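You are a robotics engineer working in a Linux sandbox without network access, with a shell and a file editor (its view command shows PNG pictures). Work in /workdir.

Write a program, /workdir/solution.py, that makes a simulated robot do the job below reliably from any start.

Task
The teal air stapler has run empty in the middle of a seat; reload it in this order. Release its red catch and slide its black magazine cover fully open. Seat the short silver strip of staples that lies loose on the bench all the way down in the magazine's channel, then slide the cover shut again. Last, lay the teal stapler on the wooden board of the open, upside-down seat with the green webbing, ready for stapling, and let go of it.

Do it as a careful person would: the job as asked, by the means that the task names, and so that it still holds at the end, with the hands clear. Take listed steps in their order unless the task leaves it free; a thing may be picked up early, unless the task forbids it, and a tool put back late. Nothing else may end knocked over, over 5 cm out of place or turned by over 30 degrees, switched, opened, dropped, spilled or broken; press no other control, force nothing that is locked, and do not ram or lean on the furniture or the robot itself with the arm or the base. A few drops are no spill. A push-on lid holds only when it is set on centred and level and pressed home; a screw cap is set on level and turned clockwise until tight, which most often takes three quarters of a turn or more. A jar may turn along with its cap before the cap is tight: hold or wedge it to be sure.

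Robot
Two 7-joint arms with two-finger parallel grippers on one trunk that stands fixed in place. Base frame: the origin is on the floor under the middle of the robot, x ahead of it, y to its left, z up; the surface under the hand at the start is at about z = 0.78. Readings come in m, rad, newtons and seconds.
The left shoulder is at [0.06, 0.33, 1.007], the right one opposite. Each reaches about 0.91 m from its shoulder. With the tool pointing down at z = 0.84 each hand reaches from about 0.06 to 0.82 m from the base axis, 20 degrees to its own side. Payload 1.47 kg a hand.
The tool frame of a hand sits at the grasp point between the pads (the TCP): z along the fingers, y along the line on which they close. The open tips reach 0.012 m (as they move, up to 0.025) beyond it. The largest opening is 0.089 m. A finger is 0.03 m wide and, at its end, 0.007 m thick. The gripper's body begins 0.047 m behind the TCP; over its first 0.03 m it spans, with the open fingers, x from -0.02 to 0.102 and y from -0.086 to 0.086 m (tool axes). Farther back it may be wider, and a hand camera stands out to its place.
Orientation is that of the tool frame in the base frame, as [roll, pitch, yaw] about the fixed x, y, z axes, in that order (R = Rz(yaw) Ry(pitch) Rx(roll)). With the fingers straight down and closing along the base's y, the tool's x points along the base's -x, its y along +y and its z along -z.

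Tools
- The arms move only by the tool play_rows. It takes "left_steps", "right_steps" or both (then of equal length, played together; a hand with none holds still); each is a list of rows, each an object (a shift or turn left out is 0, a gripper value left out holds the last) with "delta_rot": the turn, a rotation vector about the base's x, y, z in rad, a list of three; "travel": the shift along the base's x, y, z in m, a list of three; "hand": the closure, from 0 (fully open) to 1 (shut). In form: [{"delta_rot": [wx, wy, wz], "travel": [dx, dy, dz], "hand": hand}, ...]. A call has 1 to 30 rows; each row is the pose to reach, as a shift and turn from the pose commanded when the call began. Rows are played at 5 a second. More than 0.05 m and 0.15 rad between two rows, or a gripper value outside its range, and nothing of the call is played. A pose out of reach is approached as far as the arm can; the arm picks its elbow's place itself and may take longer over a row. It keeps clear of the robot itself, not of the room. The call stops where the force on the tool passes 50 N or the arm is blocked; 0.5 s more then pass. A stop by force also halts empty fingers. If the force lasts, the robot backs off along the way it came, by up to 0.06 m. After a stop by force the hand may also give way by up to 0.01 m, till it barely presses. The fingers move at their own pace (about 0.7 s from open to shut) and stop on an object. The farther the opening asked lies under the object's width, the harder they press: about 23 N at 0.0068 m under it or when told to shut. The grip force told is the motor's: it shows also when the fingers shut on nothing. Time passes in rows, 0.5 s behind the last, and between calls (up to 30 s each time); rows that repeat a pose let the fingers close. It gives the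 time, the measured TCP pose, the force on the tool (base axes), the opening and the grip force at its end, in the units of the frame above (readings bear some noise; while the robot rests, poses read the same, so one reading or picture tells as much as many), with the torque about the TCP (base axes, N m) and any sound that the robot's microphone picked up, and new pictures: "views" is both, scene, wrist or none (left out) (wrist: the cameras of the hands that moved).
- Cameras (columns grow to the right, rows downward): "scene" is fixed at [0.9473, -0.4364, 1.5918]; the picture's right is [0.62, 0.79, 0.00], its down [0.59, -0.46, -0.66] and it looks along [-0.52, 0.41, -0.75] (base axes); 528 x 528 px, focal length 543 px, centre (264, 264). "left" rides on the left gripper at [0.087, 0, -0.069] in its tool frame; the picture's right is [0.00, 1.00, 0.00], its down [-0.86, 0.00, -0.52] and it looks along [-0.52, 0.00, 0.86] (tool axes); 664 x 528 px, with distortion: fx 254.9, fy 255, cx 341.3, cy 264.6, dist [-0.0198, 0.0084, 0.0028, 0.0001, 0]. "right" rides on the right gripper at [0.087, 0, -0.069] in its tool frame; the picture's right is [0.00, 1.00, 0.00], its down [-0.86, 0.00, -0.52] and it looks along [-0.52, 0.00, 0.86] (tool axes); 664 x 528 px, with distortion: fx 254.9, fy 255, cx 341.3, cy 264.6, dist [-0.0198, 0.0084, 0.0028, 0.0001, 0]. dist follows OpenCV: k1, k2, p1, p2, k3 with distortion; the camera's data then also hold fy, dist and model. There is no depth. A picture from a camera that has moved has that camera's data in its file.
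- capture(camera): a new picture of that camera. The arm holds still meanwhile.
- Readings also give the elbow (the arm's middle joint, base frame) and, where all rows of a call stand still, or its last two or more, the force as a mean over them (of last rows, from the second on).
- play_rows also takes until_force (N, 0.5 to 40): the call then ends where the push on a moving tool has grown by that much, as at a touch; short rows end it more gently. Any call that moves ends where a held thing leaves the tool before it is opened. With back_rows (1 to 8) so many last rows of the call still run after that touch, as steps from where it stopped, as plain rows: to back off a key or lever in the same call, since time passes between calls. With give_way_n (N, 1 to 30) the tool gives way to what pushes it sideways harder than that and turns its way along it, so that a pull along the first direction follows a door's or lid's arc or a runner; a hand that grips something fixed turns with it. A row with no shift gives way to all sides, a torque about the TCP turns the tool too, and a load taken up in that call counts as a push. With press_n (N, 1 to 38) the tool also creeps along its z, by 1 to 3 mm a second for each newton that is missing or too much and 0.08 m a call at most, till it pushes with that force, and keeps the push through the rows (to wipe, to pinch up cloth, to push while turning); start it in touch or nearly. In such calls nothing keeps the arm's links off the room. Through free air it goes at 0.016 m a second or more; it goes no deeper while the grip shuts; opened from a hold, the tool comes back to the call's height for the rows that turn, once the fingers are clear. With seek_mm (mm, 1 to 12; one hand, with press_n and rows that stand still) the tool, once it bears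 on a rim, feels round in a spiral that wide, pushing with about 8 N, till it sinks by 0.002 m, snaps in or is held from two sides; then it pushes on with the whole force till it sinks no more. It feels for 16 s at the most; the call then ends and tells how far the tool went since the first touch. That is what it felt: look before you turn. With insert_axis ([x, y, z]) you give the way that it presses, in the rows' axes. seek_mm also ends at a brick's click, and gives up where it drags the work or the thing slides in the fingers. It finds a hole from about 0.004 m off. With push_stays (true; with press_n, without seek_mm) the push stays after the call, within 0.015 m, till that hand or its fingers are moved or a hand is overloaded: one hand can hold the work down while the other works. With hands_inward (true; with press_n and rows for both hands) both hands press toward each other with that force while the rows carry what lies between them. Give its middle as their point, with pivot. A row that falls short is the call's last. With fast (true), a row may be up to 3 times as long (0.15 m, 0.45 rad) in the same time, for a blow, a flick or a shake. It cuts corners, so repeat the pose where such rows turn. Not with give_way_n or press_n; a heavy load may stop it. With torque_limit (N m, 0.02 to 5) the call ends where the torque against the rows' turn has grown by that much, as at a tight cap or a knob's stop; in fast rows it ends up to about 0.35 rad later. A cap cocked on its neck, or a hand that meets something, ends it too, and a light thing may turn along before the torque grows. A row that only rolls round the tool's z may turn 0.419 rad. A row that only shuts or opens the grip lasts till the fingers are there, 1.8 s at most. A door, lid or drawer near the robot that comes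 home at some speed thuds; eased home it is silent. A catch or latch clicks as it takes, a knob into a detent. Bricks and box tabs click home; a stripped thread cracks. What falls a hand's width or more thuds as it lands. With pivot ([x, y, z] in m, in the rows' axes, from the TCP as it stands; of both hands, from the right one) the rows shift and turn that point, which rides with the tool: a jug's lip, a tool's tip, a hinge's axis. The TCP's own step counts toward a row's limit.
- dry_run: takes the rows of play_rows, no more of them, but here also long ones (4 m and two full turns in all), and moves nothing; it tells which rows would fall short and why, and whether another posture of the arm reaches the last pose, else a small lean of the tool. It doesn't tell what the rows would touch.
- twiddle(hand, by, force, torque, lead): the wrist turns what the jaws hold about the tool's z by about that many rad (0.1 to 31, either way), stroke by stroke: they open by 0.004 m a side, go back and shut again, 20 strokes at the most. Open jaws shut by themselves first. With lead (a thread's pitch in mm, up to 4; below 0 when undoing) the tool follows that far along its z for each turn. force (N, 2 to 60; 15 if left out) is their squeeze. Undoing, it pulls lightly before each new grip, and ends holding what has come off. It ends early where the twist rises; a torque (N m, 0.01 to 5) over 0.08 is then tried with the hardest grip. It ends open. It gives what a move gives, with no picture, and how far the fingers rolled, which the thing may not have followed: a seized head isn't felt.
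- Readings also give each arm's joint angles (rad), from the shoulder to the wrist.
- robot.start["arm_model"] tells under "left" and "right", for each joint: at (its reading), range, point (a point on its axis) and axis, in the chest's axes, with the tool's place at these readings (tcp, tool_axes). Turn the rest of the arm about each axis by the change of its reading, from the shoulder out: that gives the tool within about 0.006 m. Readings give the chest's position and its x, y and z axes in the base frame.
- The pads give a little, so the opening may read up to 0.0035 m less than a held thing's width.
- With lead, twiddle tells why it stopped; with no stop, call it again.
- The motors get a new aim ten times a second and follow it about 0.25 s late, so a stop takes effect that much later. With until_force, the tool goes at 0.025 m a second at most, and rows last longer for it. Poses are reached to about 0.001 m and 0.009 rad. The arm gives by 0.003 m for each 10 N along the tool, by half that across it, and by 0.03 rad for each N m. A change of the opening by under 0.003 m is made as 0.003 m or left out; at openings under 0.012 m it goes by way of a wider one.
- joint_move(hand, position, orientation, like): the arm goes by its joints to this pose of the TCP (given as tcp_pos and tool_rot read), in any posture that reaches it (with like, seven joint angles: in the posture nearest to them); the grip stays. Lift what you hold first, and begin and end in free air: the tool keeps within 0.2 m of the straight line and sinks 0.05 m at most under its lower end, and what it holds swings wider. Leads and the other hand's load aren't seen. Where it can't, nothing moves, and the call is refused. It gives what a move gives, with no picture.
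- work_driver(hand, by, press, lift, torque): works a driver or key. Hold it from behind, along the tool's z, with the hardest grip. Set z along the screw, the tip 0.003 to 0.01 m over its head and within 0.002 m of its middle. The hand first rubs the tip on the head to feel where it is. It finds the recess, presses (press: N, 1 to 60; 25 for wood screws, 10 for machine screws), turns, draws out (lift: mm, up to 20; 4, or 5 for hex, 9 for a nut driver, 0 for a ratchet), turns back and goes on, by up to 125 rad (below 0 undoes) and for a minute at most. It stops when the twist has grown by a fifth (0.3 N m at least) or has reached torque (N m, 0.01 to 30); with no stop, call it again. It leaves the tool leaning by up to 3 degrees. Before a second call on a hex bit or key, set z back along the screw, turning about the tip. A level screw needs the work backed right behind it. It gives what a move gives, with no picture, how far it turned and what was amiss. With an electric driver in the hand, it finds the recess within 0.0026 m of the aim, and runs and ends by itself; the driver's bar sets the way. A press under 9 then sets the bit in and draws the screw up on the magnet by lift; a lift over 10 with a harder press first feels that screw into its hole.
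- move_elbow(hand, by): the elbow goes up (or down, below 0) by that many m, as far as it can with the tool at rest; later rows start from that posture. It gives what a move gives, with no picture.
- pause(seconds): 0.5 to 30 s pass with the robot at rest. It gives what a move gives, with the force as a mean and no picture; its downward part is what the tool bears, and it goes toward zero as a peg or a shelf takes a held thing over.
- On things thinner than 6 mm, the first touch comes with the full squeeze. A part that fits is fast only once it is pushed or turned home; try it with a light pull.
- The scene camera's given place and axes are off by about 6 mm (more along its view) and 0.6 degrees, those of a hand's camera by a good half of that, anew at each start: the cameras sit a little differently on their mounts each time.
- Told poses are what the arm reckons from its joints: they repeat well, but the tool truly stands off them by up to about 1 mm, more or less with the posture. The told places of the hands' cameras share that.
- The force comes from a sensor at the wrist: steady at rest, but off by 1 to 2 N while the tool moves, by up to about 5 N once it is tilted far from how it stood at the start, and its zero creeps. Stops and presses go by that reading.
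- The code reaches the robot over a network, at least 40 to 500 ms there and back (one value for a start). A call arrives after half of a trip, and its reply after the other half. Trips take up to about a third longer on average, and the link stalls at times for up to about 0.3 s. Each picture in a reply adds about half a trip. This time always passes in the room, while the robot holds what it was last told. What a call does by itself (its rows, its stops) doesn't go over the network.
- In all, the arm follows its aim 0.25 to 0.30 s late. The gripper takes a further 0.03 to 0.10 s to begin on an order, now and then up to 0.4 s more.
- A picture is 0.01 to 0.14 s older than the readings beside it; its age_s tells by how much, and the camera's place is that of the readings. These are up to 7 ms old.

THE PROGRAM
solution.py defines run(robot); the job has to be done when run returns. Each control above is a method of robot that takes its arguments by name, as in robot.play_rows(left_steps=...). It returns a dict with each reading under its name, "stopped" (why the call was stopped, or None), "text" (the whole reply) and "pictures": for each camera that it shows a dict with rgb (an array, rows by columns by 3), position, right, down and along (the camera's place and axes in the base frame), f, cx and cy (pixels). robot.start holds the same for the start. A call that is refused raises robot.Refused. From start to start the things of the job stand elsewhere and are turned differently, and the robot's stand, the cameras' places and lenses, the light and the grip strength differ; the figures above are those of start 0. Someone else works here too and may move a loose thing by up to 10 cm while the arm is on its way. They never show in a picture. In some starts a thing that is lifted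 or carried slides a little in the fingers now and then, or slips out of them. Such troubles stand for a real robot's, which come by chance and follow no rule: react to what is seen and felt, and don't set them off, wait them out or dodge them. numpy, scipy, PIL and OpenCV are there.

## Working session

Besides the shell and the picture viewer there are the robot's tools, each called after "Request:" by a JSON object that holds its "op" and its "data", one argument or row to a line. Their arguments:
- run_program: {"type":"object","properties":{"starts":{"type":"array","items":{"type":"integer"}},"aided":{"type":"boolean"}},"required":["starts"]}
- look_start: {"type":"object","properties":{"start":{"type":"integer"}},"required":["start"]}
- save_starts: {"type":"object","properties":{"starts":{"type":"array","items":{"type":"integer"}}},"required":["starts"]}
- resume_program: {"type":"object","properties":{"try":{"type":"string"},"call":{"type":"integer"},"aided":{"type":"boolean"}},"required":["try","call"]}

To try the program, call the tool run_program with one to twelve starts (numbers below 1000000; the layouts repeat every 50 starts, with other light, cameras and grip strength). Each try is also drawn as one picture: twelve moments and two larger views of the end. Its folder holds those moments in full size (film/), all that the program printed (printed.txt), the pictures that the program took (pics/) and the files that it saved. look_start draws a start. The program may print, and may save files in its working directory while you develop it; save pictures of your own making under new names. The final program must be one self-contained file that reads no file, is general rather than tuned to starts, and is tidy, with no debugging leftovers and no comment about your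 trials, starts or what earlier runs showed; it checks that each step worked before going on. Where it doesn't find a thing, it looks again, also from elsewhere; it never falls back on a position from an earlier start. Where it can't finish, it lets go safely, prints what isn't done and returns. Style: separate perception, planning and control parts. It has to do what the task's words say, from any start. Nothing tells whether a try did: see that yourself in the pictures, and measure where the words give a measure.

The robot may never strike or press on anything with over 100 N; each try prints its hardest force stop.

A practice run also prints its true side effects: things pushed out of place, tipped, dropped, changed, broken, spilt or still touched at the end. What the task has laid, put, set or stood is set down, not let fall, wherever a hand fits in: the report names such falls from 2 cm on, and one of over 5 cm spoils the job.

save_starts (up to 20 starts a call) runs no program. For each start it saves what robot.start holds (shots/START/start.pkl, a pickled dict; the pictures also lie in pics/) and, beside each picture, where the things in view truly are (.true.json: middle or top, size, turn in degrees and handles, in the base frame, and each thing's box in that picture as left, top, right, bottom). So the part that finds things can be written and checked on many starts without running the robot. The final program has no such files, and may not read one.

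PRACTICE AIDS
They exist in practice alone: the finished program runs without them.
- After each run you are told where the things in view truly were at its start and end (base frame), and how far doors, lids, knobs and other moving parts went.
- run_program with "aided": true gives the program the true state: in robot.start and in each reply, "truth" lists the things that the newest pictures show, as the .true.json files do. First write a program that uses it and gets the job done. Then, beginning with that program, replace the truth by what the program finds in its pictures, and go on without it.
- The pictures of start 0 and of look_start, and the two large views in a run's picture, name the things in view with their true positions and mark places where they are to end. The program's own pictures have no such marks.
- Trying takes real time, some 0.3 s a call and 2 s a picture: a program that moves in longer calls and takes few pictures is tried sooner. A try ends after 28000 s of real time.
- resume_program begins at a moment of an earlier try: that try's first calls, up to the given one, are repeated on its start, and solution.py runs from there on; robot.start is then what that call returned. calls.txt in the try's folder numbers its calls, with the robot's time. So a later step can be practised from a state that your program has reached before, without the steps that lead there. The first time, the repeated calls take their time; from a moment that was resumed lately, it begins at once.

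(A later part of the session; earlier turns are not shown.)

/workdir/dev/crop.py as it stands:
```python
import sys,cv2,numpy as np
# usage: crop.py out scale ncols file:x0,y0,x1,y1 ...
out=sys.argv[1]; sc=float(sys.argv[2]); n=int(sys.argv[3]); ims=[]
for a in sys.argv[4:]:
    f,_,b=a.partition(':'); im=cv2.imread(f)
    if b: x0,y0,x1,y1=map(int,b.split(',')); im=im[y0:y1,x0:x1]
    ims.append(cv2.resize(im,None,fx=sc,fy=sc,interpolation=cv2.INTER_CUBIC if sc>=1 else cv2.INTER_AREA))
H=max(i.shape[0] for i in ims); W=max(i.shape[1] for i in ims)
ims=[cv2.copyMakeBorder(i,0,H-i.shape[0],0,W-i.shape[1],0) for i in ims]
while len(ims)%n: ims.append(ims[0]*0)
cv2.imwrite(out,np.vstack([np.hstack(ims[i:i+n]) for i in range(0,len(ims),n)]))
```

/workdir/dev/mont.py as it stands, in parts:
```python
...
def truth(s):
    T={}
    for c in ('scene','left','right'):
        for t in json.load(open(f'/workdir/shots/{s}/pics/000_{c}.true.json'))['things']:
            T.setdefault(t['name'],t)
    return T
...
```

View /workdir/dev/m.png

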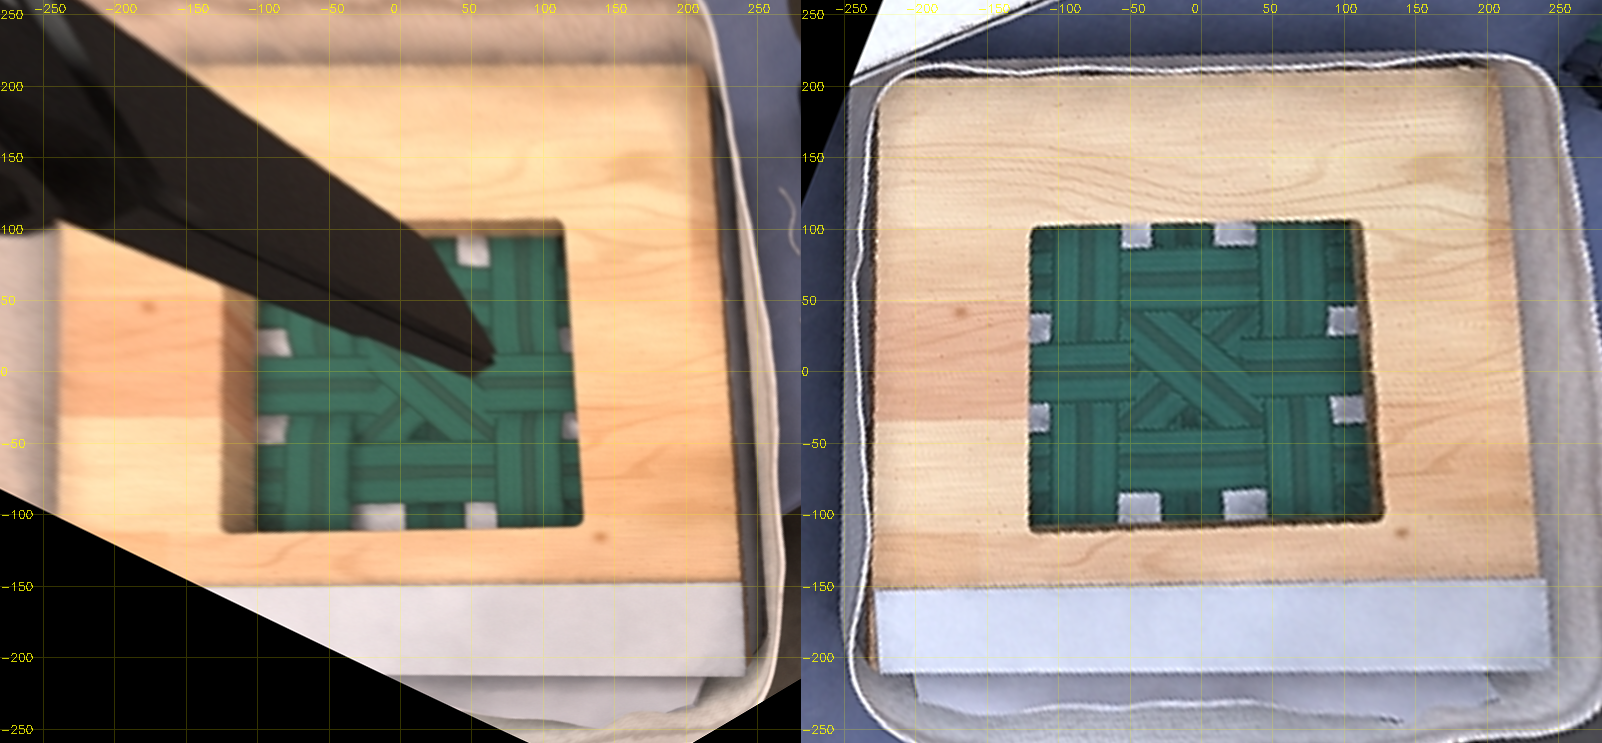

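```bash
cd /workdir; cat > dev/lib2.py <<'E'
import numpy as np, cv2, pickle
from scipy.spatial.transform import Rotation as Rot
UP=np.array([0,0,1.])
def turn(v): return Rot.from_rotvec(v).as_matrix()
def Rz(a): return turn([0,0,a])
def wrap(a): return (a+np.pi)%(2*np.pi)-np.pi
def flat(a): return np.array([np.cos(a),np.sin(a),0])
def attitude(heading,lean=(0,0,0)):
    return turn(lean)@Rz(heading)@np.diag([1.,-1,-1])
def split(R):
    ax=np.cross(-UP,R[:,2]); s=np.linalg.norm(ax)
    lean=ax/s*np.arctan2(s,-R[2,2]) if s>1e-9 else np.zeros(3)
    x=turn(-lean)@R[:,0]
    return np.arctan2(x[1],x[0]),lean
def tip(w): return np.interp(w,[0,0.014,0.022,0.036,0.054,0.071,0.089],[0.0248,0.0253,0.0254,0.0245,0.0225,0.0184,0.0123])
CAMP=np.array([0.087,0,-0.069]); CAMA=np.array([-0.5163,0,0.8564])
class Bot:
    def __init__(s,robot):
        s.r=robot; s.last=dict(robot.start); s.truth={}; s.note(robot.start)
        s.left=Arm(s,'left'); s.right=Arm(s,'right')
    def note(s,r):
        s.last.update(r)
        for x in r.get('truth') or []: s.truth[x['name']]=x
        return r
    def cap(s,c,name=None):
        r=s.note(s.r.capture(camera=c)); pic=r['pictures'][c]
        if name: pickle.dump({'pic':pic,'truth':dict(s.truth),'read':{k:v for k,v in s.last.items() if k!='pictures'}},open(name+'.pkl','wb'))
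        return pic
class Arm:
    def __init__(s,b,h):
        s.b=b; s.h=h; s.sync(); s.sh=np.array([0.06,0.33 if h=='left' else -0.33,1.007]); s.sgn=1 if h=='left' else -1
    def rd(s,k): return np.array(s.b.last[s.h+'_'+k])
    @property
    def p(s): return s.rd('tcp_pos')
    @property
    def R(s): return Rot.from_euler('xyz',s.rd('tool_rot')).as_matrix()
    def sync(s): s.cp,s.cR=s.p,s.R
    def az(s,p,R):
        d=p-0.2*R[:,2]-s.sh; return np.arctan2(d[1],d[0])
    def path(s,poses,width=None,**kw):
        while poses:
            part,poses=poses[:30],poses[30:]
            rows=[{'travel':(p-s.cp).tolist(),'delta_rot':Rot.from_matrix(R@s.cR.T).as_rotvec().tolist()} for p,R in part]
            if width is not None:
                for r in rows: r['hand']=float(np.clip(1-width/0.089,0,1))
            r=s.b.note(s.b.r.play_rows(**{s.h+'_steps':rows},**kw))
            if r['stopped'] or 'out of reach' in r['text']:
                s.sync(); return r
            s.cp,s.cR=part[-1]
        return r
    def move(s,p=None,R=None,width=None,step=0.04,rstep=0.13,hold=0,**kw):
        p=s.cp if p is None else np.array(p,float); R=s.cR if R is None else R
        h0,l0=split(s.cR); h1,l1=split(R)
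        dh=wrap(h1-h0)
        j=s.rd('joint angles')[6]+s.sgn*(dh-wrap(s.az(p,R)-s.az(s.cp,s.cR)))
        if abs(j)>np.pi and abs(dh)>0.3: dh-=s.sgn*np.sign(j)*2*np.pi
        n=max(1,int(np.ceil(max(np.linalg.norm(p-s.cp)/step,(np.hypot(dh,np.linalg.norm(l1-l0)))/rstep))))
        poses=[(s.cp+(p-s.cp)*t,attitude(h0+dh*t,l0+(l1-l0)*t)) for t in np.arange(1,n+1)/n]
        return s.path(poses+[poses[-1]]*hold,width,**kw)
    def grip(s,w): return s.path([(s.cp,s.cR)],w)
    def brief(s,tag=''):
        r=s.b.last;h=s.h; hd,ln=split(s.R)
        print(tag,h[0],'t',r['time_s'],'p',r[h+'_tcp_pos'],'hd %.1f'%np.degrees(hd),'F',r[h+'_force'],'w',r[h+'_width'],'g',r[h+'_gripper_force'],'q',np.round(r[h+'_joint angles'],1).tolist(),(r['stopped'] or '')[:60],[l[:170] for l in r['text'].split('\n') if not l.startswith(('left_','right_','chest','time','stopped','left joints','right joints'))] or '')
def look_pose(target,heading,tilt,dist):
    R=attitude(heading)
    R=turn(R[:,1]*-(tilt-np.arcsin(0.5163)))@R
    return np.array(target)-R@CAMA*dist-R@CAMP,R
E
cat > dev/e5.py <<'E'
def run(robot):
    b=Bot(robot); T=b.truth; L=b.left; Rr=b.right
    def frame():
        a=T['air stapler']; c=np.array(a['centre'])*[1,1,0]
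        yaw=np.radians(a['yaw']); S=Rz(yaw)
        return yaw,(lambda x,y,z: c+S@np.array([x,y,z]))
    def st(h='right'):
        b.cap(h); print('   catch',T['teal stapler catch']['now'],'cover',T['magazine cover']['now'],T['air stapler']['centre'],T['air stapler']['yaw'],T['air stapler']['tilt'],{k:v for k,v in T['staple strip'].items() if k!='name'})
    yaw,W=frame()
    L.move([0.42,0.2,1.05]); L.move(None,attitude(np.pi/2)); L.brief()
    R=attitude(yaw+np.pi)
    Rr.move(W(-0.012,-0.018,0.95),R,width=0.055)
    Rr.move(W(-0.012,-0.018,0.86))
    Rr.move(W(-0.012,-0.018,0.810),step=0.005,until_force=4); Rr.brief()
    Rr.grip(0); Rr.brief()
    Rr.move(W(-0.012,-0.018,0.83),step=0.005,hold=3); Rr.brief(); st()
    R=attitude(np.pi/2)
    Rr.move([0.43,-0.17,0.83],R,step=0.015,rstep=0.1,hold=3); Rr.brief()
    Rr.move([0.43,-0.17,0.810],step=0.004,hold=2); Rr.brief()
    Rr.grip(0.055)
    Rr.move([0.43,-0.17,0.88]); st()
    yaw,W=frame()
    R=attitude(yaw)
    Rr.move(W(0.065,0.043,0.88),R,width=0); Rr.brief()
    RL=attitude(yaw+np.pi)
    L.move(W(-0.105,-0.005,0.95),RL,width=0); L.brief()
    L.move(W(-0.105,-0.005,0.86))
    L.move(W(-0.105,-0.005,0.84),step=0.003,until_force=3); L.brief()
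    r=b.note(robot.play_rows(left_steps=[{}]*6,press_n=12,push_stays=True)); L.brief(); L.sync()
    Rr.move(W(0.065,0.043,0.8435),step=0.005,until_force=3)
    Rr.move(W(0.065,0.022,0.8435),step=0.002,until_force=5); Rr.brief()
    Rr.move(W(0.065,0.04,0.8435),step=0.005)
    Rr.move(W(0.065,0.04,0.87))
    Rr.move(W(0.0404,0.051,0.87),width=0.034,hold=3)
    Rr.move(W(0.0404,0.051,0.841),step=0.005,until_force=3)
    Rr.grip(0); Rr.brief()
    Rr.move(W(0.0404+0.102,0.051,0.841),step=0.005,until_force=6); Rr.brief()
    Rr.grip(0.034)
    Rr.move(W(0.135,0.051,0.88)); st()
    L.move(W(-0.105,-0.005,0.92)); L.move([0.48,0.05,1.0],attitude(0),width=0.02); L.brief()
    # strip
    s=T['staple strip']; c=np.array(s['centre'])*[1,1,0]; a=np.radians(s['yaw'])
    R=attitude(a-np.pi/2)
    Rr.move(c+UP*0.88,R,width=0.054); Rr.brief(); st()
    Rr.move(c+UP*0.815); st()
    Rr.move(c+UP*0.795,step=0.003,until_force=3); Rr.brief()
    Rr.move(Rr.p+UP*0.0025,step=0.003)
    Rr.grip(0); Rr.brief()
    z=Rr.p[2]
    Rr.move(c+UP*0.86,step=0.01); Rr.brief(); st()
    off=z-0.783
    H=np.array([0.6,-0.15,0.85])
    R=attitude(-np.pi/2,[np.pi/4,0,0]); print(R)
    Rr.move(H-R[:,2]*off,R,step=0.02); Rr.brief(); st()
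    RL=attitude(0,[-np.pi/4,0,0]); print(RL)
    L.move(H-RL[:,2]*0.08+UP*0.03,RL,width=0.02); L.brief(); st('left')
    L.move(H-RL[:,2]*0.06); L.brief(); st('left')
    L.move(H-RL[:,2]*(tip(0.006)+0.001),step=0.005,until_force=3); L.brief(); st('left'); st(); b.cap('scene')
    L.grip(0); L.brief(); Rr.brief(); st('left')
    Rr.grip(0.054); L.brief(); Rr.brief(); st('left')
    Rr.move(Rr.cp-R[:,2]*0.06,step=0.01); st()
    Rr.move([0.5,-0.45,0.98],attitude(0)); Rr.brief()
    RL=attitude(yaw)
    L.move(W(-0.058,0.051,0.87),RL,step=0.02); L.brief(); st('left')
    L.move(W(-0.058,0.051,0.847),step=0.005); L.brief(); st('left')
    L.move(W(-0.058,0.051,0.83),step=0.002,until_force=3); L.brief(); st('left')
    L.grip(0.014); st('left')
    L.move(W(-0.058,0.051,0.88),step=0.005); st('left')
E
cat dev/lib2.py dev/e5.py > solution.py
```

```text
(no output)
```

Request:
{"op": "run_program", "data": {
  "starts": [0],
  "aided": true
}}

```text
start 0: the program ran to its end; ended at 132 s after 68 calls; force stops 0; side effects: none; picture: runs/007_start0/film.png
truly, at the start (base frame, m): magazine cover middle [0.494, -0.198, 0.813], slid to 0.0 (shut 0.0, open 0.095); staple strip middle [0.61, -0.34, 0.783], turned -28.0 degrees; teal stapler magazine top [0.546, -0.205, 0.797], turned 173.0 degrees; air stapler middle [0.491, -0.146, 0.803], turned 173.0 degrees; board of the open seat top [0.524, 0.308, 0.85], turned -121.0 degrees; loose thread middle [0.419, 0.045, 0.781]; loose thread middle [0.528, 0.0, 0.781]; teal stapler catch middle [0.421, -0.164, 0.816], slid to -0.0 (shut 0.0, open 0.01); stapler trigger middle [0.538, -0.168, 0.803], turned to -0.0 degrees (shut 0.0, open 17.0); seat cover edge middle [0.519, 0.31, 0.841],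 its own corners [[0.455, 0.628, 0.882], [0.201, 0.213, 0.882], [0.59, 0.012, 0.885], [0.819, 0.388, 0.886]], 36% lying open; open seat middle [0.522, 0.305, 0.817], turned -121.0 degrees; seat wadding middle [0.329, 0.421, 0.841], its own corners [[0.405, 0.57, 0.852], [0.231, 0.3, 0.854], [0.231, 0.243, 0.829], [0.443, 0.589, 0.829]], 86% lying open
truly, at the end (base frame, m): magazine cover middle [0.504, -0.268, 0.813], slid to 0.095 (shut 0.0, open 0.095); staple strip middle [0.502, -0.125, 0.803], turned -90.0 degrees; teal stapler magazine top [0.503, -0.121, 0.797], turned -90.0 degrees; air stapler middle [0.453, -0.183, 0.803], turned -90.0 degrees; board of the open seat top [0.524, 0.308, 0.85], turned -121.0 degrees; stapler trigger middle [0.468, -0.133, 0.803], turned to -0.0 degrees (shut 0.0, open 17.0); teal stapler catch middle [0.47, -0.25, 0.816], slid to 0.01 (shut 0.0, open 0.01); loose thread middle [0.528, 0.0, 0.781]; loose thread middle [0.419, 0.045, 0.781]; loose thread middle [0.689, 0.0, 0.781]; loose thread middle [0.739, -0.247, 0.781]; flat screwdriver middle [0.717, -0.374, 0.791], turned 132.0 degrees; loose thread middle [0.797, -0.219, 0.781]; loose thread middle [0.749, 0.095, 0.781]; seat standing on its edge middle [0.601, -0.832, 1.022], turned -57.0 degrees; loose thread middle [0.875, -0.092, 0.781]
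truly, parts that move: magazine cover slides from 0 (shut) to 95 (open) mm: 0 at the start, 0 to 95 on the way, 95 at the end; teal stapler catch slides from 0 (shut) to 10 (open) mm: -0 at the start, -0 to 10 on the way, 10 at the end; stapler trigger turns from 0 (shut) to 17 (open) degrees: -0 at the start, -0 to -0 on the way, -0 at the end
: 45, 'foot_top_z': [0.844, 0.856]}
 l t 108.3 p [0.5989, -0.1338, 0.8622] hd 0.1 F [-2.1, -0.6, 1.1] w 0.0059 g 22.2 q [-0.2, 1.2, 1.2, 1.6, -0.6, 0.5, 0.8]  
 r t 108.3 p [0.5996, -0.162, 0.8634] hd -90.2 F [-2.0, 4.3, 0.7] w 0.04 g 23.2 q [0.1, 0.4, -0.0, 1.9, 1.0, 1.0, 1.0]  
   catch 0.01 cover 0.095 [0.453, -0.183, 0.803] -90.0 0 {'centre': [0.6, -0.148, 0.849], 'size': [0.04, 0.012, 0.006], 'yaw': 0.0, 'tilt': 45, 'foot_top_z': [0.843, 0.855]}
 l t 110.1 p [0.5999, -0.1322, 0.8605] hd 0.3 F [-1.1, 1.8, -1.3] w 0.0059 g 22.8 q [-0.2, 1.2, 1.2, 1.6, -0.6, 0.5, 0.8]  
 r t 110.1 p [0.5998, -0.1635, 0.8645] hd -90.2 F [-3.0, 2.2, 3.1] w 0.054 g 0.1 q [0.1, 0.4, -0.0, 1.9, 1.0, 1.0, 1.0]  
   catch 0.01 cover 0.095 [0.453, -0.183, 0.803] -90.0 0 {'centre': [0.601, -0.146, 0.847], 'size': [0.04, 0.012, 0.006], 'yaw': 0.0, 'tilt': 45, 'foot_top_z': [0.841, 0.853]}
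   catch 0.01 cover 0.095 [0.453, -0.183, 0.803] -90.0 0 {'centre': [0.601, -0.146, 0.847], 'size': [0.04, 0.012, 0.006], 'yaw': 0.0, 'tilt': 45, 'foot_top_z': [0.841, 0.853]}
 r t 117.2 p [0.4993, -0.4496, 0.9799] hd -0.1 F [-0.2, 0.6, -0.2] w 0.054 g 0.1 q [-0.1, -0.1, -0.2, 2.1, -0.0, 1.1, -0.3]  
 l t 120.9 p [0.5029, -0.1233, 0.8622] hd -89.8 F [0.2, 0.3, 0.3] w 0.0059 g 21.8 q [0.1, 1.0, 1.1, 1.4, -0.9, 1.3, -0.3]  
   catch 0.01 cover 0.095 [0.453, -0.183, 0.803] -90.0 0 {'centre': [0.502, -0.125, 0.843], 'size': [0.04, 0.012, 0.006], 'yaw': -90.0, 'tilt': 90, 'foot_top_z': [0.837, 0.849]}
 l t 123.5 p [0.5032, -0.1232, 0.8391] hd -89.8 F [0.7, 0.5, 0.2] w 0.0059 g 22.4 q [0.1, 1.0, 1.1, 1.4, -0.9, 1.3, -0.3]  
   catch 0.01 cover 0.095 [0.453, -0.183, 0.803] -90.0 0 {'centre': [0.503, -0.125, 0.82], 'size': [0.04, 0.012, 0.006], 'yaw': -90.0, 'tilt': 90, 'foot_top_z': [0.814, 0.826]}
 l t 126.1 p [0.5032, -0.1239, 0.8342] hd -89.8 F [0.3, 0.5, 0.6] w 0.0059 g 21.7 q [0.1, 1.0, 1.1, 1.4, -0.9, 1.3, -0.3] stopped in row 5 (left hand): the force on the tool changed  
   catch 0.01 cover 0.095 [0.453, -0.183, 0.803] -90.0 0 {'centre': [0.503, -0.125, 0.815], 'size': [0.04, 0.012, 0.006], 'yaw': -90.0, 'tilt': 90, 'foot_top_z': [0.809, 0.821]}
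   catch 0.01 cover 0.095 [0.453, -0.183, 0.803] -90.0 0 {'centre': [0.502, -0.125, 0.803], 'size': [0.04, 0.012, 0.006], 'yaw': -90.0, 'tilt': 90, 'foot_top_z': [0.797, 0.809]}
   catch 0.01 cover 0.095 [0.453, -0.183, 0.803] -90.0 0 {'centre': [0.502, -0.125, 0.803], 'size': [0.04, 0.012, 0.006], 'yaw': -90.0, 'tilt': 90, 'foot_top_z': [0.797, 0.809]}
```

```bash
cd /workdir; d=$(ls -d runs/* | tail -1); cut -c1-300 $d/printed.txt | sed "s/'size': \[0.04, 0.012, 0.006\], //"; ls $d/pics | grep png | xargs
```

```text
 l t 12.6 p [0.4204, 0.2, 1.0492] hd 90.1 F [0.2, 0.3, -0.1] w 0.0887 g 0.0 q [-0.4, -0.4, 0.6, 2.1, 0.3, 1.4, 1.7]  
 r t 23.2 p [0.5053, -0.129, 0.8102] hd -6.9 F [0.2, 0.1, 0.1] w 0.0547 g 0.0 q [0.9, 0.3, -0.5, 2.2, 0.2, 0.7, 0.4]  
 r t 24.8 p [0.505, -0.128, 0.81] hd -6.8 F [0.3, 2.8, 0.2] w 0.0367 g 23.1 q [0.9, 0.3, -0.5, 2.2, 0.2, 0.7, 0.4]  
 r t 27.1 p [0.5048, -0.1291, 0.8302] hd -7.0 F [-0.2, 0.3, -6.6] w 0.0367 g 22.7 q [0.9, 0.3, -0.5, 2.1, 0.2, 0.8, 0.4]  
   catch 0.0 cover 0.0 [0.491, -0.149, 0.823] 173.0 9 {'centre': [0.61, -0.34, 0.783], 'yaw': -28.0, 'tilt': 0, 'foot_top_z': [0.78, 0.786]}
 r t 32.6 p [0.4294, -0.1701, 0.8296] hd 90.4 F [-1.9, 0.0, -6.0] w 0.0367 g 23.1 q [0.8, 0.0, -0.4, 2.5, 0.0, 0.7, -1.2]  
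 r t 34.9 p [0.4306, -0.1701, 0.8127] hd 90.3 F [-2.3, -2.2, 0.7] w 0.0367 g 22.8 q [0.8, 0.1, -0.4, 2.5, 0.0, 0.6, -1.2]  
   catch 0.0 cover 0.0 [0.452, -0.181, 0.803] -90.0 0 {'centre': [0.61, -0.34, 0.783], 'yaw': -28.0, 'tilt': 0, 'foot_top_z': [0.78, 0.786]}
 r t 45.3 p [0.4956, -0.2462, 0.8796] hd -90.2 F [0.0, 0.1, -0.1] w 0.0 g 16.8 q [0.5, 0.0, -0.3, 2.3, 0.0, 0.8, 1.7]  
 l t 48.8 p [0.4476, -0.0752, 0.9499] hd 90.3 F [-0.2, 0.0, 0.0] w 0.0 g 17.1 q [0.0, 0.5, 1.0, 1.7, -0.4, 1.2, 2.7]  
 l t 52.2 p [0.4478, -0.0751, 0.8504] hd 90.1 F [0.2, 0.6, 0.8] w 0.0 g 17.6 q [0.1, 0.6, 0.9, 1.8, -0.5, 1.0, 2.7] stopped in row 5 (left hand): the force on the tool changed  
 l t 54.4 p [0.4479, -0.0753, 0.8503] hd 90.1 F [-1.9, 4.2, 12.6] w 0.0 g 17.4 q [0.1, 0.6, 0.9, 1.8, -0.5, 1.0, 2.7]  
 r t 60.2 p [0.4748, -0.2465, 0.8436] hd -90.1 F [3.8, -1.2, -0.6] w 0.0 g 16.2 q [0.5, 0.0, -0.3, 2.4, 0.0, 0.7, 1.8]  
 r t 68.3 p [0.5035, -0.2216, 0.8417] hd -90.1 F [0.9, -0.4, 1.2] w 0.02 g 22.7 q [0.5, 0.1, -0.3, 2.3, 0.1, 0.7, 1.8]  
 r t 73.6 p [0.5031, -0.317, 0.8416] hd -90.1 F [1.6, 0.7, 0.6] w 0.02 g 23.3 q [0.4, 0.1, -0.4, 2.3, 0.1, 0.7, 1.5] stopped in row 21 (right hand): the force on the tool change 
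   catch 0.01 cover 0.095 [0.453, -0.183, 0.803] -90.0 0 {'centre': [0.61, -0.34, 0.783], 'yaw': -28.0, 'tilt': 0, 'foot_top_z': [0.78, 0.786]}
 l t 82.3 p [0.4792, 0.0486, 0.9922] hd 0.0 F [-0.9, -0.5, 0.3] w 0.02 g 0.1 q [-0.6, 0.5, 1.5, 1.8, -0.5, 1.3, 0.9]  
 r t 84.2 p [0.61, -0.3395, 0.8792] hd -117.9 F [-0.1, 0.1, -0.3] w 0.0544 g 0.0 q [0.3, 0.4, -0.4, 1.8, 0.2, 1.0, 1.9]  
   catch 0.01 cover 0.095 [0.453, -0.183, 0.803] -90.0 0 {'centre': [0.61, -0.34, 0.783], 'yaw': -28.0, 'tilt': 0, 'foot_top_z': [0.78, 0.786]}
   catch 0.01 cover 0.095 [0.453, -0.183, 0.803] -90.0 0 {'centre': [0.61, -0.34, 0.783], 'yaw': -28.0, 'tilt': 0, 'foot_top_z': [0.78, 0.786]}
 r t 89.1 p [0.6101, -0.34, 0.8009] hd -117.8 F [-0.4, 0.2, 0.7] w 0.0544 g 0.0 q [0.3, 0.5, -0.4, 1.9, 0.2, 0.8, 1.9] stopped in row 7 (right hand): the force on the tool changed 
 r t 91.5 p [0.6104, -0.3399, 0.8031] hd -117.8 F [0.2, 0.2, 0.0] w 0.04 g 23.4 q [0.3, 0.5, -0.4, 1.9, 0.2, 0.8, 1.9]  
 r t 93.6 p [0.6098, -0.3397, 0.8599] hd -117.8 F [0.2, 0.1, -0.2] w 0.04 g 23.1 q [0.3, 0.4, -0.4, 1.9, 0.2, 0.9, 1.9]  
   catch 0.01 cover 0.095 [0.453, -0.183, 0.803] -90.0 0 {'centre': [0.61, -0.34, 0.84], 'yaw': -28.0, 'tilt': 0, 'foot_top_z': [0.837, 0.843]}
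[[ 2.22044605e-16 -1.00000000e+00  0.00000000e+00]
 [-7.07106781e-01 -1.57009246e-16  7.07106781e-01]
 [-7.07106781e-01 -1.57009246e-16 -7.07106781e-01]]
 r t 96.9 p [0.6004, -0.1643, 0.8647] hd -90.3 F [-2.8, 1.9, 3.0] w 0.04 g 22.8 q [0.1, 0.4, -0.0, 1.9, 1.0, 1.0, 1.0]  
   catch 0.01 cover 0.095 [0.453, -0.183, 0.803] -90.0 0 {'centre': [0.6, -0.149, 0.85], 'yaw': 0.0, 'tilt': 45, 'foot_top_z': [0.844, 0.856]}
[[ 1.          0.          0.        ]
 [ 0.         -0.70710678 -0.70710678]
 [ 0.          0.70710678 -0.70710678]]
 l t 99.9 p [0.6005, -0.0946, 0.9289] hd 0.2 F [-1.0, 0.7, -1.1] w 0.02 g 0.0 q [-0.4, 1.1, 1.3, 1.6, -0.5, 0.6, 0.7]  
   catch 0.01 cover 0.095 [0.453, -0.183, 0.803] -90.0 0 {'centre': [0.6, -0.149, 0.85], 'yaw': 0.0, 'tilt': 45, 'foot_top_z': [0.844, 0.856]}
 l t 101.8 p [0.6, -0.1089, 0.8852] hd 0.3 F [-0.7, 1.8, -1.1] w 0.02 g 0.1 q [-0.3, 1.2, 1.2, 1.6, -0.6, 0.6, 0.8]  
   catch 0.01 cover 0.095 [0.453, -0.183, 0.803] -90.0 0 {'centre': [0.6, -0.149, 0.85], 'yaw': 0.0, 'tilt': 45, 'foot_top_z': [0.844, 0.856]}
 l t 104.8 p [0.5993, -0.1324, 0.8608] hd 0.3 F [-0.7, 1.8, -1.2] w 0.02 g 0.0 q [-0.2, 1.2, 1.2, 1.6, -0.6, 0.5, 0.8]  
   catch 0.01 cover 0.095 [0.453, -0.183, 0.803] -90.0 0 {'centre': [0.6, -0.149, 0.85], 'yaw': 0.0, 'tilt': 45, 'foot_top_z': [0.844, 0.856]}
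   catch 0.01 cover 0.095 [0.453, -0.183, 0.803] -90.0 0 {'centre': [0.6, -0.149, 0.85], 'yaw': 0.0, 'tilt': 45, 'foot_top_z': [0.844, 0.856]}
 l t 108.3 p [0.5989, -0.1338, 0.8622] hd 0.1 F [-2.1, -0.6, 1.1] w 0.0059 g 22.2 q [-0.2, 1.2, 1.2, 1.6, -0.6, 0.5, 0.8]  
 r t 108.3 p [0.5996, -0.162, 0.8634] hd -90.2 F [-2.0, 4.3, 0.7] w 0.04 g 23.2 q [0.1, 0.4, -0.0, 1.9, 1.0, 1.0, 1.0]  
   catch 0.01 cover 0.095 [0.453, -0.183, 0.803] -90.0 0 {'centre': [0.6, -0.148, 0.849], 'yaw': 0.0, 'tilt': 45, 'foot_top_z': [0.843, 0.855]}
 l t 110.1 p [0.5999, -0.1322, 0.8605] hd 0.3 F [-1.1, 1.8, -1.3] w 0.0059 g 22.8 q [-0.2, 1.2, 1.2, 1.6, -0.6, 0.5, 0.8]  
 r t 110.1 p [0.5998, -0.1635, 0.8645] hd -90.2 F [-3.0, 2.2, 3.1] w 0.054 g 0.1 q [0.1, 0.4, -0.0, 1.9, 1.0, 1.0, 1.0]  
   catch 0.01 cover 0.095 [0.453, -0.183, 0.803] -90.0 0 {'centre': [0.601, -0.146, 0.847], 'yaw': 0.0, 'tilt': 45, 'foot_top_z': [0.841, 0.853]}
   catch 0.01 cover 0.095 [0.453, -0.183, 0.803] -90.0 0 {'centre': [0.601, -0.146, 0.847], 'yaw': 0.0, 'tilt': 45, 'foot_top_z': [0.841, 0.853]}
 r t 117.2 p [0.4993, -0.4496, 0.9799] hd -0.1 F [-0.2, 0.6, -0.2] w 0.054 g 0.1 q [-0.1, -0.1, -0.2, 2.1, -0.0, 1.1, -0.3]  
 l t 120.9 p [0.5029, -0.1233, 0.8622] hd -89.8 F [0.2, 0.3, 0.3] w 0.0059 g 21.8 q [0.1, 1.0, 1.1, 1.4, -0.9, 1.3, -0.3]  
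   catch 0.01 cover 0.095 [0.453, -0.183, 0.803] -90.0 0 {'centre': [0.502, -0.125, 0.843], 'yaw': -90.0, 'tilt': 90, 'foot_top_z': [0.837, 0.849]}
 l t 123.5 p [0.5032, -0.1232, 0.8391] hd -89.8 F [0.7, 0.5, 0.2] w 0.0059 g 22.4 q [0.1, 1.0, 1.1, 1.4, -0.9, 1.3, -0.3]  
   catch 0.01 cover 0.095 [0.453, -0.183, 0.803] -90.0 0 {'centre': [0.503, -0.125, 0.82], 'yaw': -90.0, 'tilt': 90, 'foot_top_z': [0.814, 0.826]}
 l t 126.1 p [0.5032, -0.1239, 0.8342] hd -89.8 F [0.3, 0.5, 0.6] w 0.0059 g 21.7 q [0.1, 1.0, 1.1, 1.4, -0.9, 1.3, -0.3] stopped in row 5 (left hand): the force on the tool changed  
   catch 0.01 cover 0.095 [0.453, -0.183, 0.803] -90.0 0 {'centre': [0.503, -0.125, 0.815], 'yaw': -90.0, 'tilt': 90, 'foot_top_z': [0.809, 0.821]}
   catch 0.01 cover 0.095 [0.453, -0.183, 0.803] -90.0 0 {'centre': [0.502, -0.125, 0.803], 'yaw': -90.0, 'tilt': 90, 'foot_top_z': [0.797, 0.809]}
   catch 0.01 cover 0.095 [0.453, -0.183, 0.803] -90.0 0 {'centre': [0.502, -0.125, 0.803], 'yaw': -90.0, 'tilt': 90, 'foot_top_z': [0.797, 0.809]}
000_left.png 000_right.png 000_scene.png 012_right.png 019_right.png 040_right.png 046_right.png 048_right.png 054_right.png 057_right.png 059_left.png 061_left.png 064_left.png 065_right.png 066_scene.png 068_left.png 070_left.png 073_right.png 077_left.png 079_left.png 081_left.png 084_left.png 086_left.png
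```

```bash
cd /workdir; P=runs/007_start0/pics; python3 dev/crop.py dev/m.png 1.3 4 $P/048_right.png:190,170,490,470 $P/054_right.png:190,170,490,470 $P/061_left.png:190,170,490,470 $P/064_left.png:190,170,490,470 $P/065_right.png:190,170,490,470 $P/066_scene.png:130,150,430,450 $P/070_left.png:190,170,490,470 $P/077_left.png:190,170,490,470 $P/079_left.png:190,170,490,470 $P/081_left.png:190,170,490,470 $P/084_left.png:190,170,490,470 $P/086_left.png:190,170,490,470
```

```text
(no output)
```

View /workdir/dev/m.png

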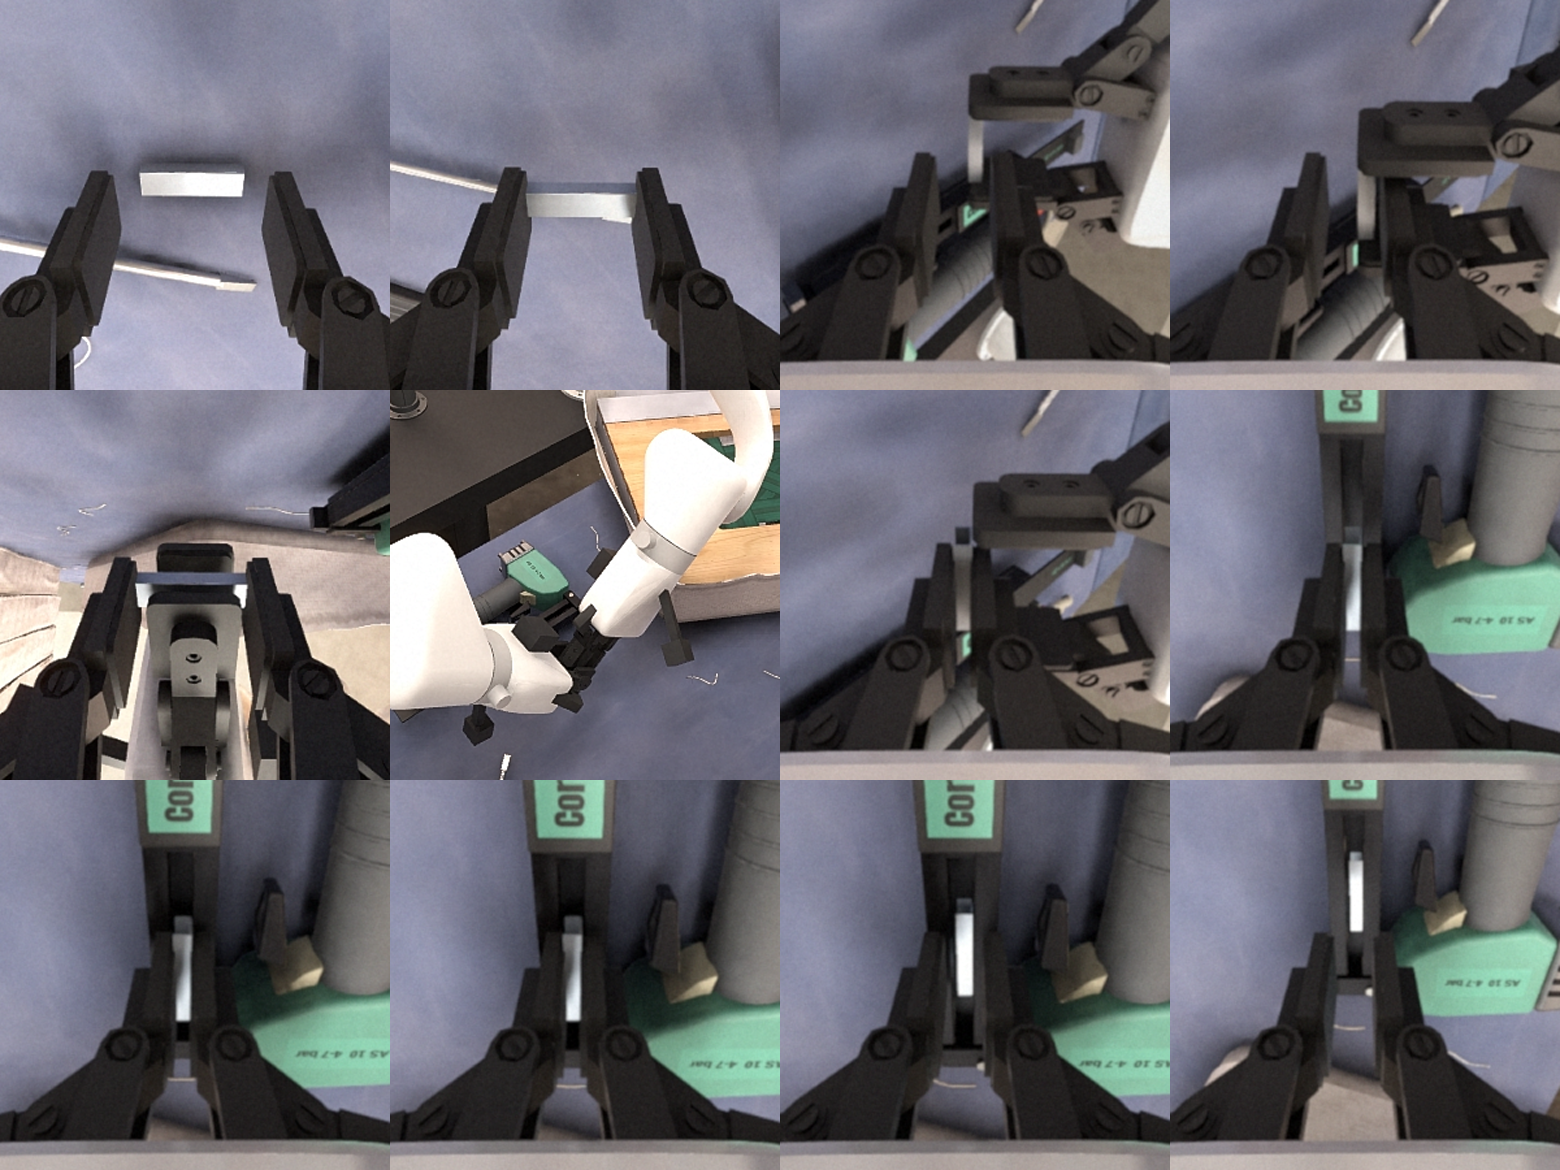

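```bash
cd /workdir; cat > dev/e6.py <<'E'
def run(robot):
    b=Bot(robot); T=b.truth; L=b.left; Rr=b.right
    def frame():
        a=T['air stapler']; c=np.array(a['centre'])*[1,1,0]
        yaw=np.radians(a['yaw']); S=Rz(yaw)
        return yaw,(lambda x,y,z: c+S@np.array([x,y,z]))
    def st(h='right'):
        b.cap(h); print('   catch',T['teal stapler catch']['now'],T['teal stapler catch']['centre'],'cover',T['magazine cover']['now'],T['air stapler']['centre'],T['air stapler']['yaw'],T['air stapler']['tilt'],T['staple strip']['centre'],T['teal stapler magazine']['top'])
    b.cap('scene'); st('left')
    yaw,W=frame()
    RL=attitude(yaw+np.pi); R=attitude(yaw)
    L.move(W(-0.105,-0.005,0.92),RL,width=0); L.brief()
    L.move(W(-0.105,-0.005,0.86))
    L.move(W(-0.105,-0.005,0.84),step=0.003,until_force=3); L.brief(); st('left')
    r=b.note(robot.play_rows(left_steps=[{}]*6,press_n=10,push_stays=True)); L.brief(); L.sync()
    Rr.move(W(0.1354,0.051,0.89),R,width=0.034); st()
    Rr.move(W(0.1354,0.051,0.841),step=0.005,until_force=3)
    Rr.grip(0); Rr.brief()
    Rr.move(W(0.034,0.051,0.841),step=0.005,until_force=6); Rr.brief(); st()
    Rr.grip(0.034)
    Rr.move(W(0.04,0.051,0.87)); st()
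    Rr.move(W(0.065,0.013,0.87),attitude(yaw+np.pi/2),width=0.034); st(); Rr.brief()
    Rr.move(W(0.065,0.018,0.87))
    Rr.move(W(0.065,0.018,0.843),step=0.005,until_force=3); Rr.brief()
    Rr.grip(0); Rr.brief()
    Rr.move(W(0.065,0.031,0.843),step=0.002,until_force=5); Rr.brief(); st()
    Rr.grip(0.034)
    Rr.move(W(0.065,0.031,0.9)); st()
    Rr.move([0.45,-0.45,1.0])
    L.move(L.cp+UP*0.04); L.brief(); L.sync()
    st('left'); yaw,W=frame()
    for x in (0.0,0.015,0.028):
        L.move(W(x,-0.018,0.87),width=0.055)
        L.move(W(x,-0.018,0.810),step=0.005,until_force=4); L.brief()
        L.grip(0); L.brief()
        L.move(W(x,-0.018,0.86),step=0.005,hold=3); L.brief(); print(L.rd('torque')); st('left')
        if x<0.02:
            L.move(W(x,-0.018,0.81),step=0.005); L.grip(0.055); L.move(W(x,-0.018,0.87)); st('left'); yaw,W=frame()
    L.move(W(x,-0.018,0.935),step=0.01); L.brief();print(L.rd('torque')); st('left')
    B=T['board of the open seat']; by=np.radians(B['yaw']); c=np.array(B['top'])*[1,1,0]+Rz(by)@[0.14,0.03,0]
    y2=by-np.pi/2
    p=c+Rz(y2)@[x,-0.018,0]
    L.move(p+UP*0.935,attitude(y2+np.pi),step=0.015,rstep=0.08); L.brief();print(L.rd('torque')); st('left'); b.cap('scene')
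    L.move(p+UP*0.875,step=0.003,until_force=7); L.brief(); st('left')
    L.grip(0.055); st('left')
    L.move(p+UP*1.0); st('left'); b.cap('scene')
    robot.pause(seconds=5); st('scene')
E
cat dev/lib2.py dev/e6.py > solution.py
```

```text
(no output)
```

Request:
{"op": "resume_program", "data": {
  "try": "007_start0",
  "call": 68,
  "aided": true
}}

```text
start 0: the program ran to its end; ended at 265 s after 68 calls; force stops 0; side effects: none; picture: runs/008_start0/film.png
truly, at the start (base frame, m): magazine cover middle [0.494, -0.198, 0.813], slid to 0.0 (shut 0.0, open 0.095); staple strip middle [0.61, -0.34, 0.783], turned -28.0 degrees; teal stapler magazine top [0.546, -0.205, 0.797], turned 173.0 degrees; air stapler middle [0.491, -0.146, 0.803], turned 173.0 degrees; board of the open seat top [0.524, 0.308, 0.85], turned -121.0 degrees; loose thread middle [0.419, 0.045, 0.781]; loose thread middle [0.528, 0.0, 0.781]; teal stapler catch middle [0.421, -0.164, 0.816], slid to -0.0 (shut 0.0, open 0.01); stapler trigger middle [0.538, -0.168, 0.803], turned to -0.0 degrees (shut 0.0, open 17.0); seat cover edge middle [0.519, 0.31, 0.841], its own corners [[0.455, 0.628, 0.882], [0.201, 0.213, 0.882], [0.59, 0.012, 0.885], [0.819, 0.388, 0.886]], 36% lying open; open seat middle [0.522, 0.305, 0.817], turned -121.0 degrees; seat wadding middle [0.329, 0.421, 0.841], its own corners [[0.405, 0.57, 0.852], [0.231, 0.3, 0.854], [0.231, 0.243, 0.829], [0.443, 0.589, 0.829]], 86% lying open
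truly, at the end (base frame, m): magazine cover middle [0.326, -0.1, 0.808], slid to 0.0456 (shut 0.0, open 0.095); staple strip middle [0.435, -0.077, 0.802], turned -168.0 degrees; teal stapler magazine top [0.422, -0.08, 0.796], turned -168.0 degrees; air stapler middle [0.351, -0.043, 0.8], turned -168.0 degrees; board of the open seat top [0.524, 0.308, 0.85], turned -121.0 degrees; seat cover edge middle [0.519, 0.31, 0.841], its own corners [[0.455, 0.628, 0.882], [0.202, 0.213, 0.882], [0.59, 0.012, 0.885], [0.819, 0.388, 0.886]], 37% lying open; open seat middle [0.522, 0.305, 0.817], turned -121.0 degrees; seat wadding middle [0.329, 0.421, 0.841], its own corners [[0.405, 0.57, 0.852], [0.231, 0.3, 0.854], [0.231, 0.243, 0.829], [0.443, 0.589, 0.829]], 86% lying open; stapler trigger middle [0.402, -0.048, 0.802], turned to -0.0 degrees (shut 0.0, open 17.0); flat screwdriver middle [0.717, -0.374, 0.791], turned 132.0 degrees; teal stapler catch middle [0.288, -0.074, 0.81], slid to 0.0099 (shut 0.0, open 0.01); seat standing on its edge middle [0.601, -0.832, 1.022], turned -57.0 degrees; loose thread middle [0.739, -0.247, 0.781]
truly, parts that move: magazine cover slides from 0 (shut) to 95 (open) mm: 0 at the start, 0 to 95 on the way, 45.6 at the end; teal stapler catch slides from 0 (shut) to 10 (open) mm: -0 at the start, -0 to 10 on the way, 9.9 at the end; stapler trigger turns from 0 (shut) to 17 (open) degrees: -0 at the start, -0 to -0 on the way, -0 at the end
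 0.0078 [0.476, -0.252, 0.816] cover 0.0418 [0.457, -0.185, 0.803] -90.0 0 [0.508, -0.096, 0.803] [0.508, -0.123, 0.797]
 l t 204.3 p [0.4387, -0.2001, 0.81] hd 90.2 F [0.1, 0.1, 0.4] w 0.0544 g 0.1 q [0.5, 0.9, 0.6, 1.3, -0.5, 1.1, 2.8]  
 l t 206.4 p [0.4371, -0.2012, 0.8106] hd 90.1 F [-3.0, 0.0, 1.4] w 0.0376 g 22.9 q [0.5, 0.9, 0.6, 1.3, -0.5, 1.1, 2.8]  
 l t 210.0 p [0.4388, -0.2004, 0.86] hd 89.9 F [-0.1, 0.3, -6.4] w 0.0376 g 23.0 q [0.5, 0.8, 0.6, 1.3, -0.5, 1.2, 2.8]  
[ 0.03  0.11 -0.13]
   catch 0.0078 [0.48, -0.246, 0.874] cover 0.0418 [0.46, -0.186, 0.842] -90.0 19 [0.512, -0.103, 0.812] [0.511, -0.13, 0.815]
   catch 0.0078 [0.479, -0.252, 0.816] cover 0.0418 [0.46, -0.185, 0.803] -91.0 0 [0.512, -0.097, 0.803] [0.512, -0.124, 0.797]
 l t 222.2 p [0.4416, -0.2137, 0.8103] hd 90.2 F [0.2, -0.1, 0.6] w 0.0553 g 0.0 q [0.6, 0.9, 0.6, 1.2, -0.5, 1.1, 2.8]  
 l t 224.3 p [0.44, -0.2147, 0.8111] hd 90.1 F [-1.5, -2.5, 1.4] w 0.038 g 23.1 q [0.6, 0.9, 0.6, 1.2, -0.5, 1.1, 2.8]  
 l t 227.8 p [0.4409, -0.2132, 0.8601] hd 89.9 F [-0.6, 0.1, -7.4] w 0.0376 g 22.8 q [0.6, 0.9, 0.6, 1.2, -0.5, 1.2, 2.8]  
[-0.18  0.14 -0.11]
   catch 0.0078 [0.482, -0.252, 0.87] cover 0.0418 [0.463, -0.191, 0.839] -91.0 17 [0.515, -0.107, 0.812] [0.514, -0.134, 0.814]
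 l t 231.1 p [0.4413, -0.2132, 0.935] hd 90.0 F [-0.4, -0.1, -9.2] w 0.0376 g 22.8 q [0.6, 0.8, 0.6, 1.1, -0.4, 1.4, 2.7]  
[-0.22  0.1  -0.05]
   catch 0.0078 [0.483, -0.255, 0.944] cover 0.0418 [0.463, -0.207, 0.897] -91.0 38 [0.516, -0.142, 0.837] [0.513, -0.167, 0.848]
 l t 235.9 p [0.4537, 0.0265, 0.9359] hd 19.9 F [-0.3, -0.5, 0.4] w 0.0 g 18.5 q [-0.4, 0.2, 1.1, 2.0, -0.2, 1.1, 1.2] stopped in row 17 (left hand): the held thing left the tool; 
[ 0.06 -0.02 -0.01]
   catch 0.0099 [0.288, -0.074, 0.809] cover 0.0456 [0.351, -0.043, 0.8] -168.0 3 [0.435, -0.077, 0.802] [0.422, -0.08, 0.796]
 l t 252.3 p [0.4627, 0.2028, 0.875] hd 19.9 F [0.0, 0.0, 0.5] w 0.0 g 18.2 q [-0.6, -0.0, 0.9, 2.4, 0.1, 0.8, 0.6]  
   catch 0.0099 [0.288, -0.074, 0.81] cover 0.0456 [0.351, -0.043, 0.8] -168.0 3 [0.435, -0.077, 0.802] [0.422, -0.08, 0.796]
   catch 0.0099 [0.288, -0.074, 0.81] cover 0.0456 [0.351, -0.043, 0.8] -168.0 3 [0.435, -0.077, 0.802] [0.422, -0.08, 0.796]
   catch 0.0099 [0.288, -0.074, 0.81] cover 0.0456 [0.351, -0.043, 0.8] -168.0 3 [0.435, -0.077, 0.802] [0.422, -0.08, 0.796]
   catch 0.0099 [0.288, -0.074, 0.81] cover 0.0456 [0.351, -0.043, 0.8] -168.0 3 [0.435, -0.077, 0.802] [0.422, -0.08, 0.796]
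```

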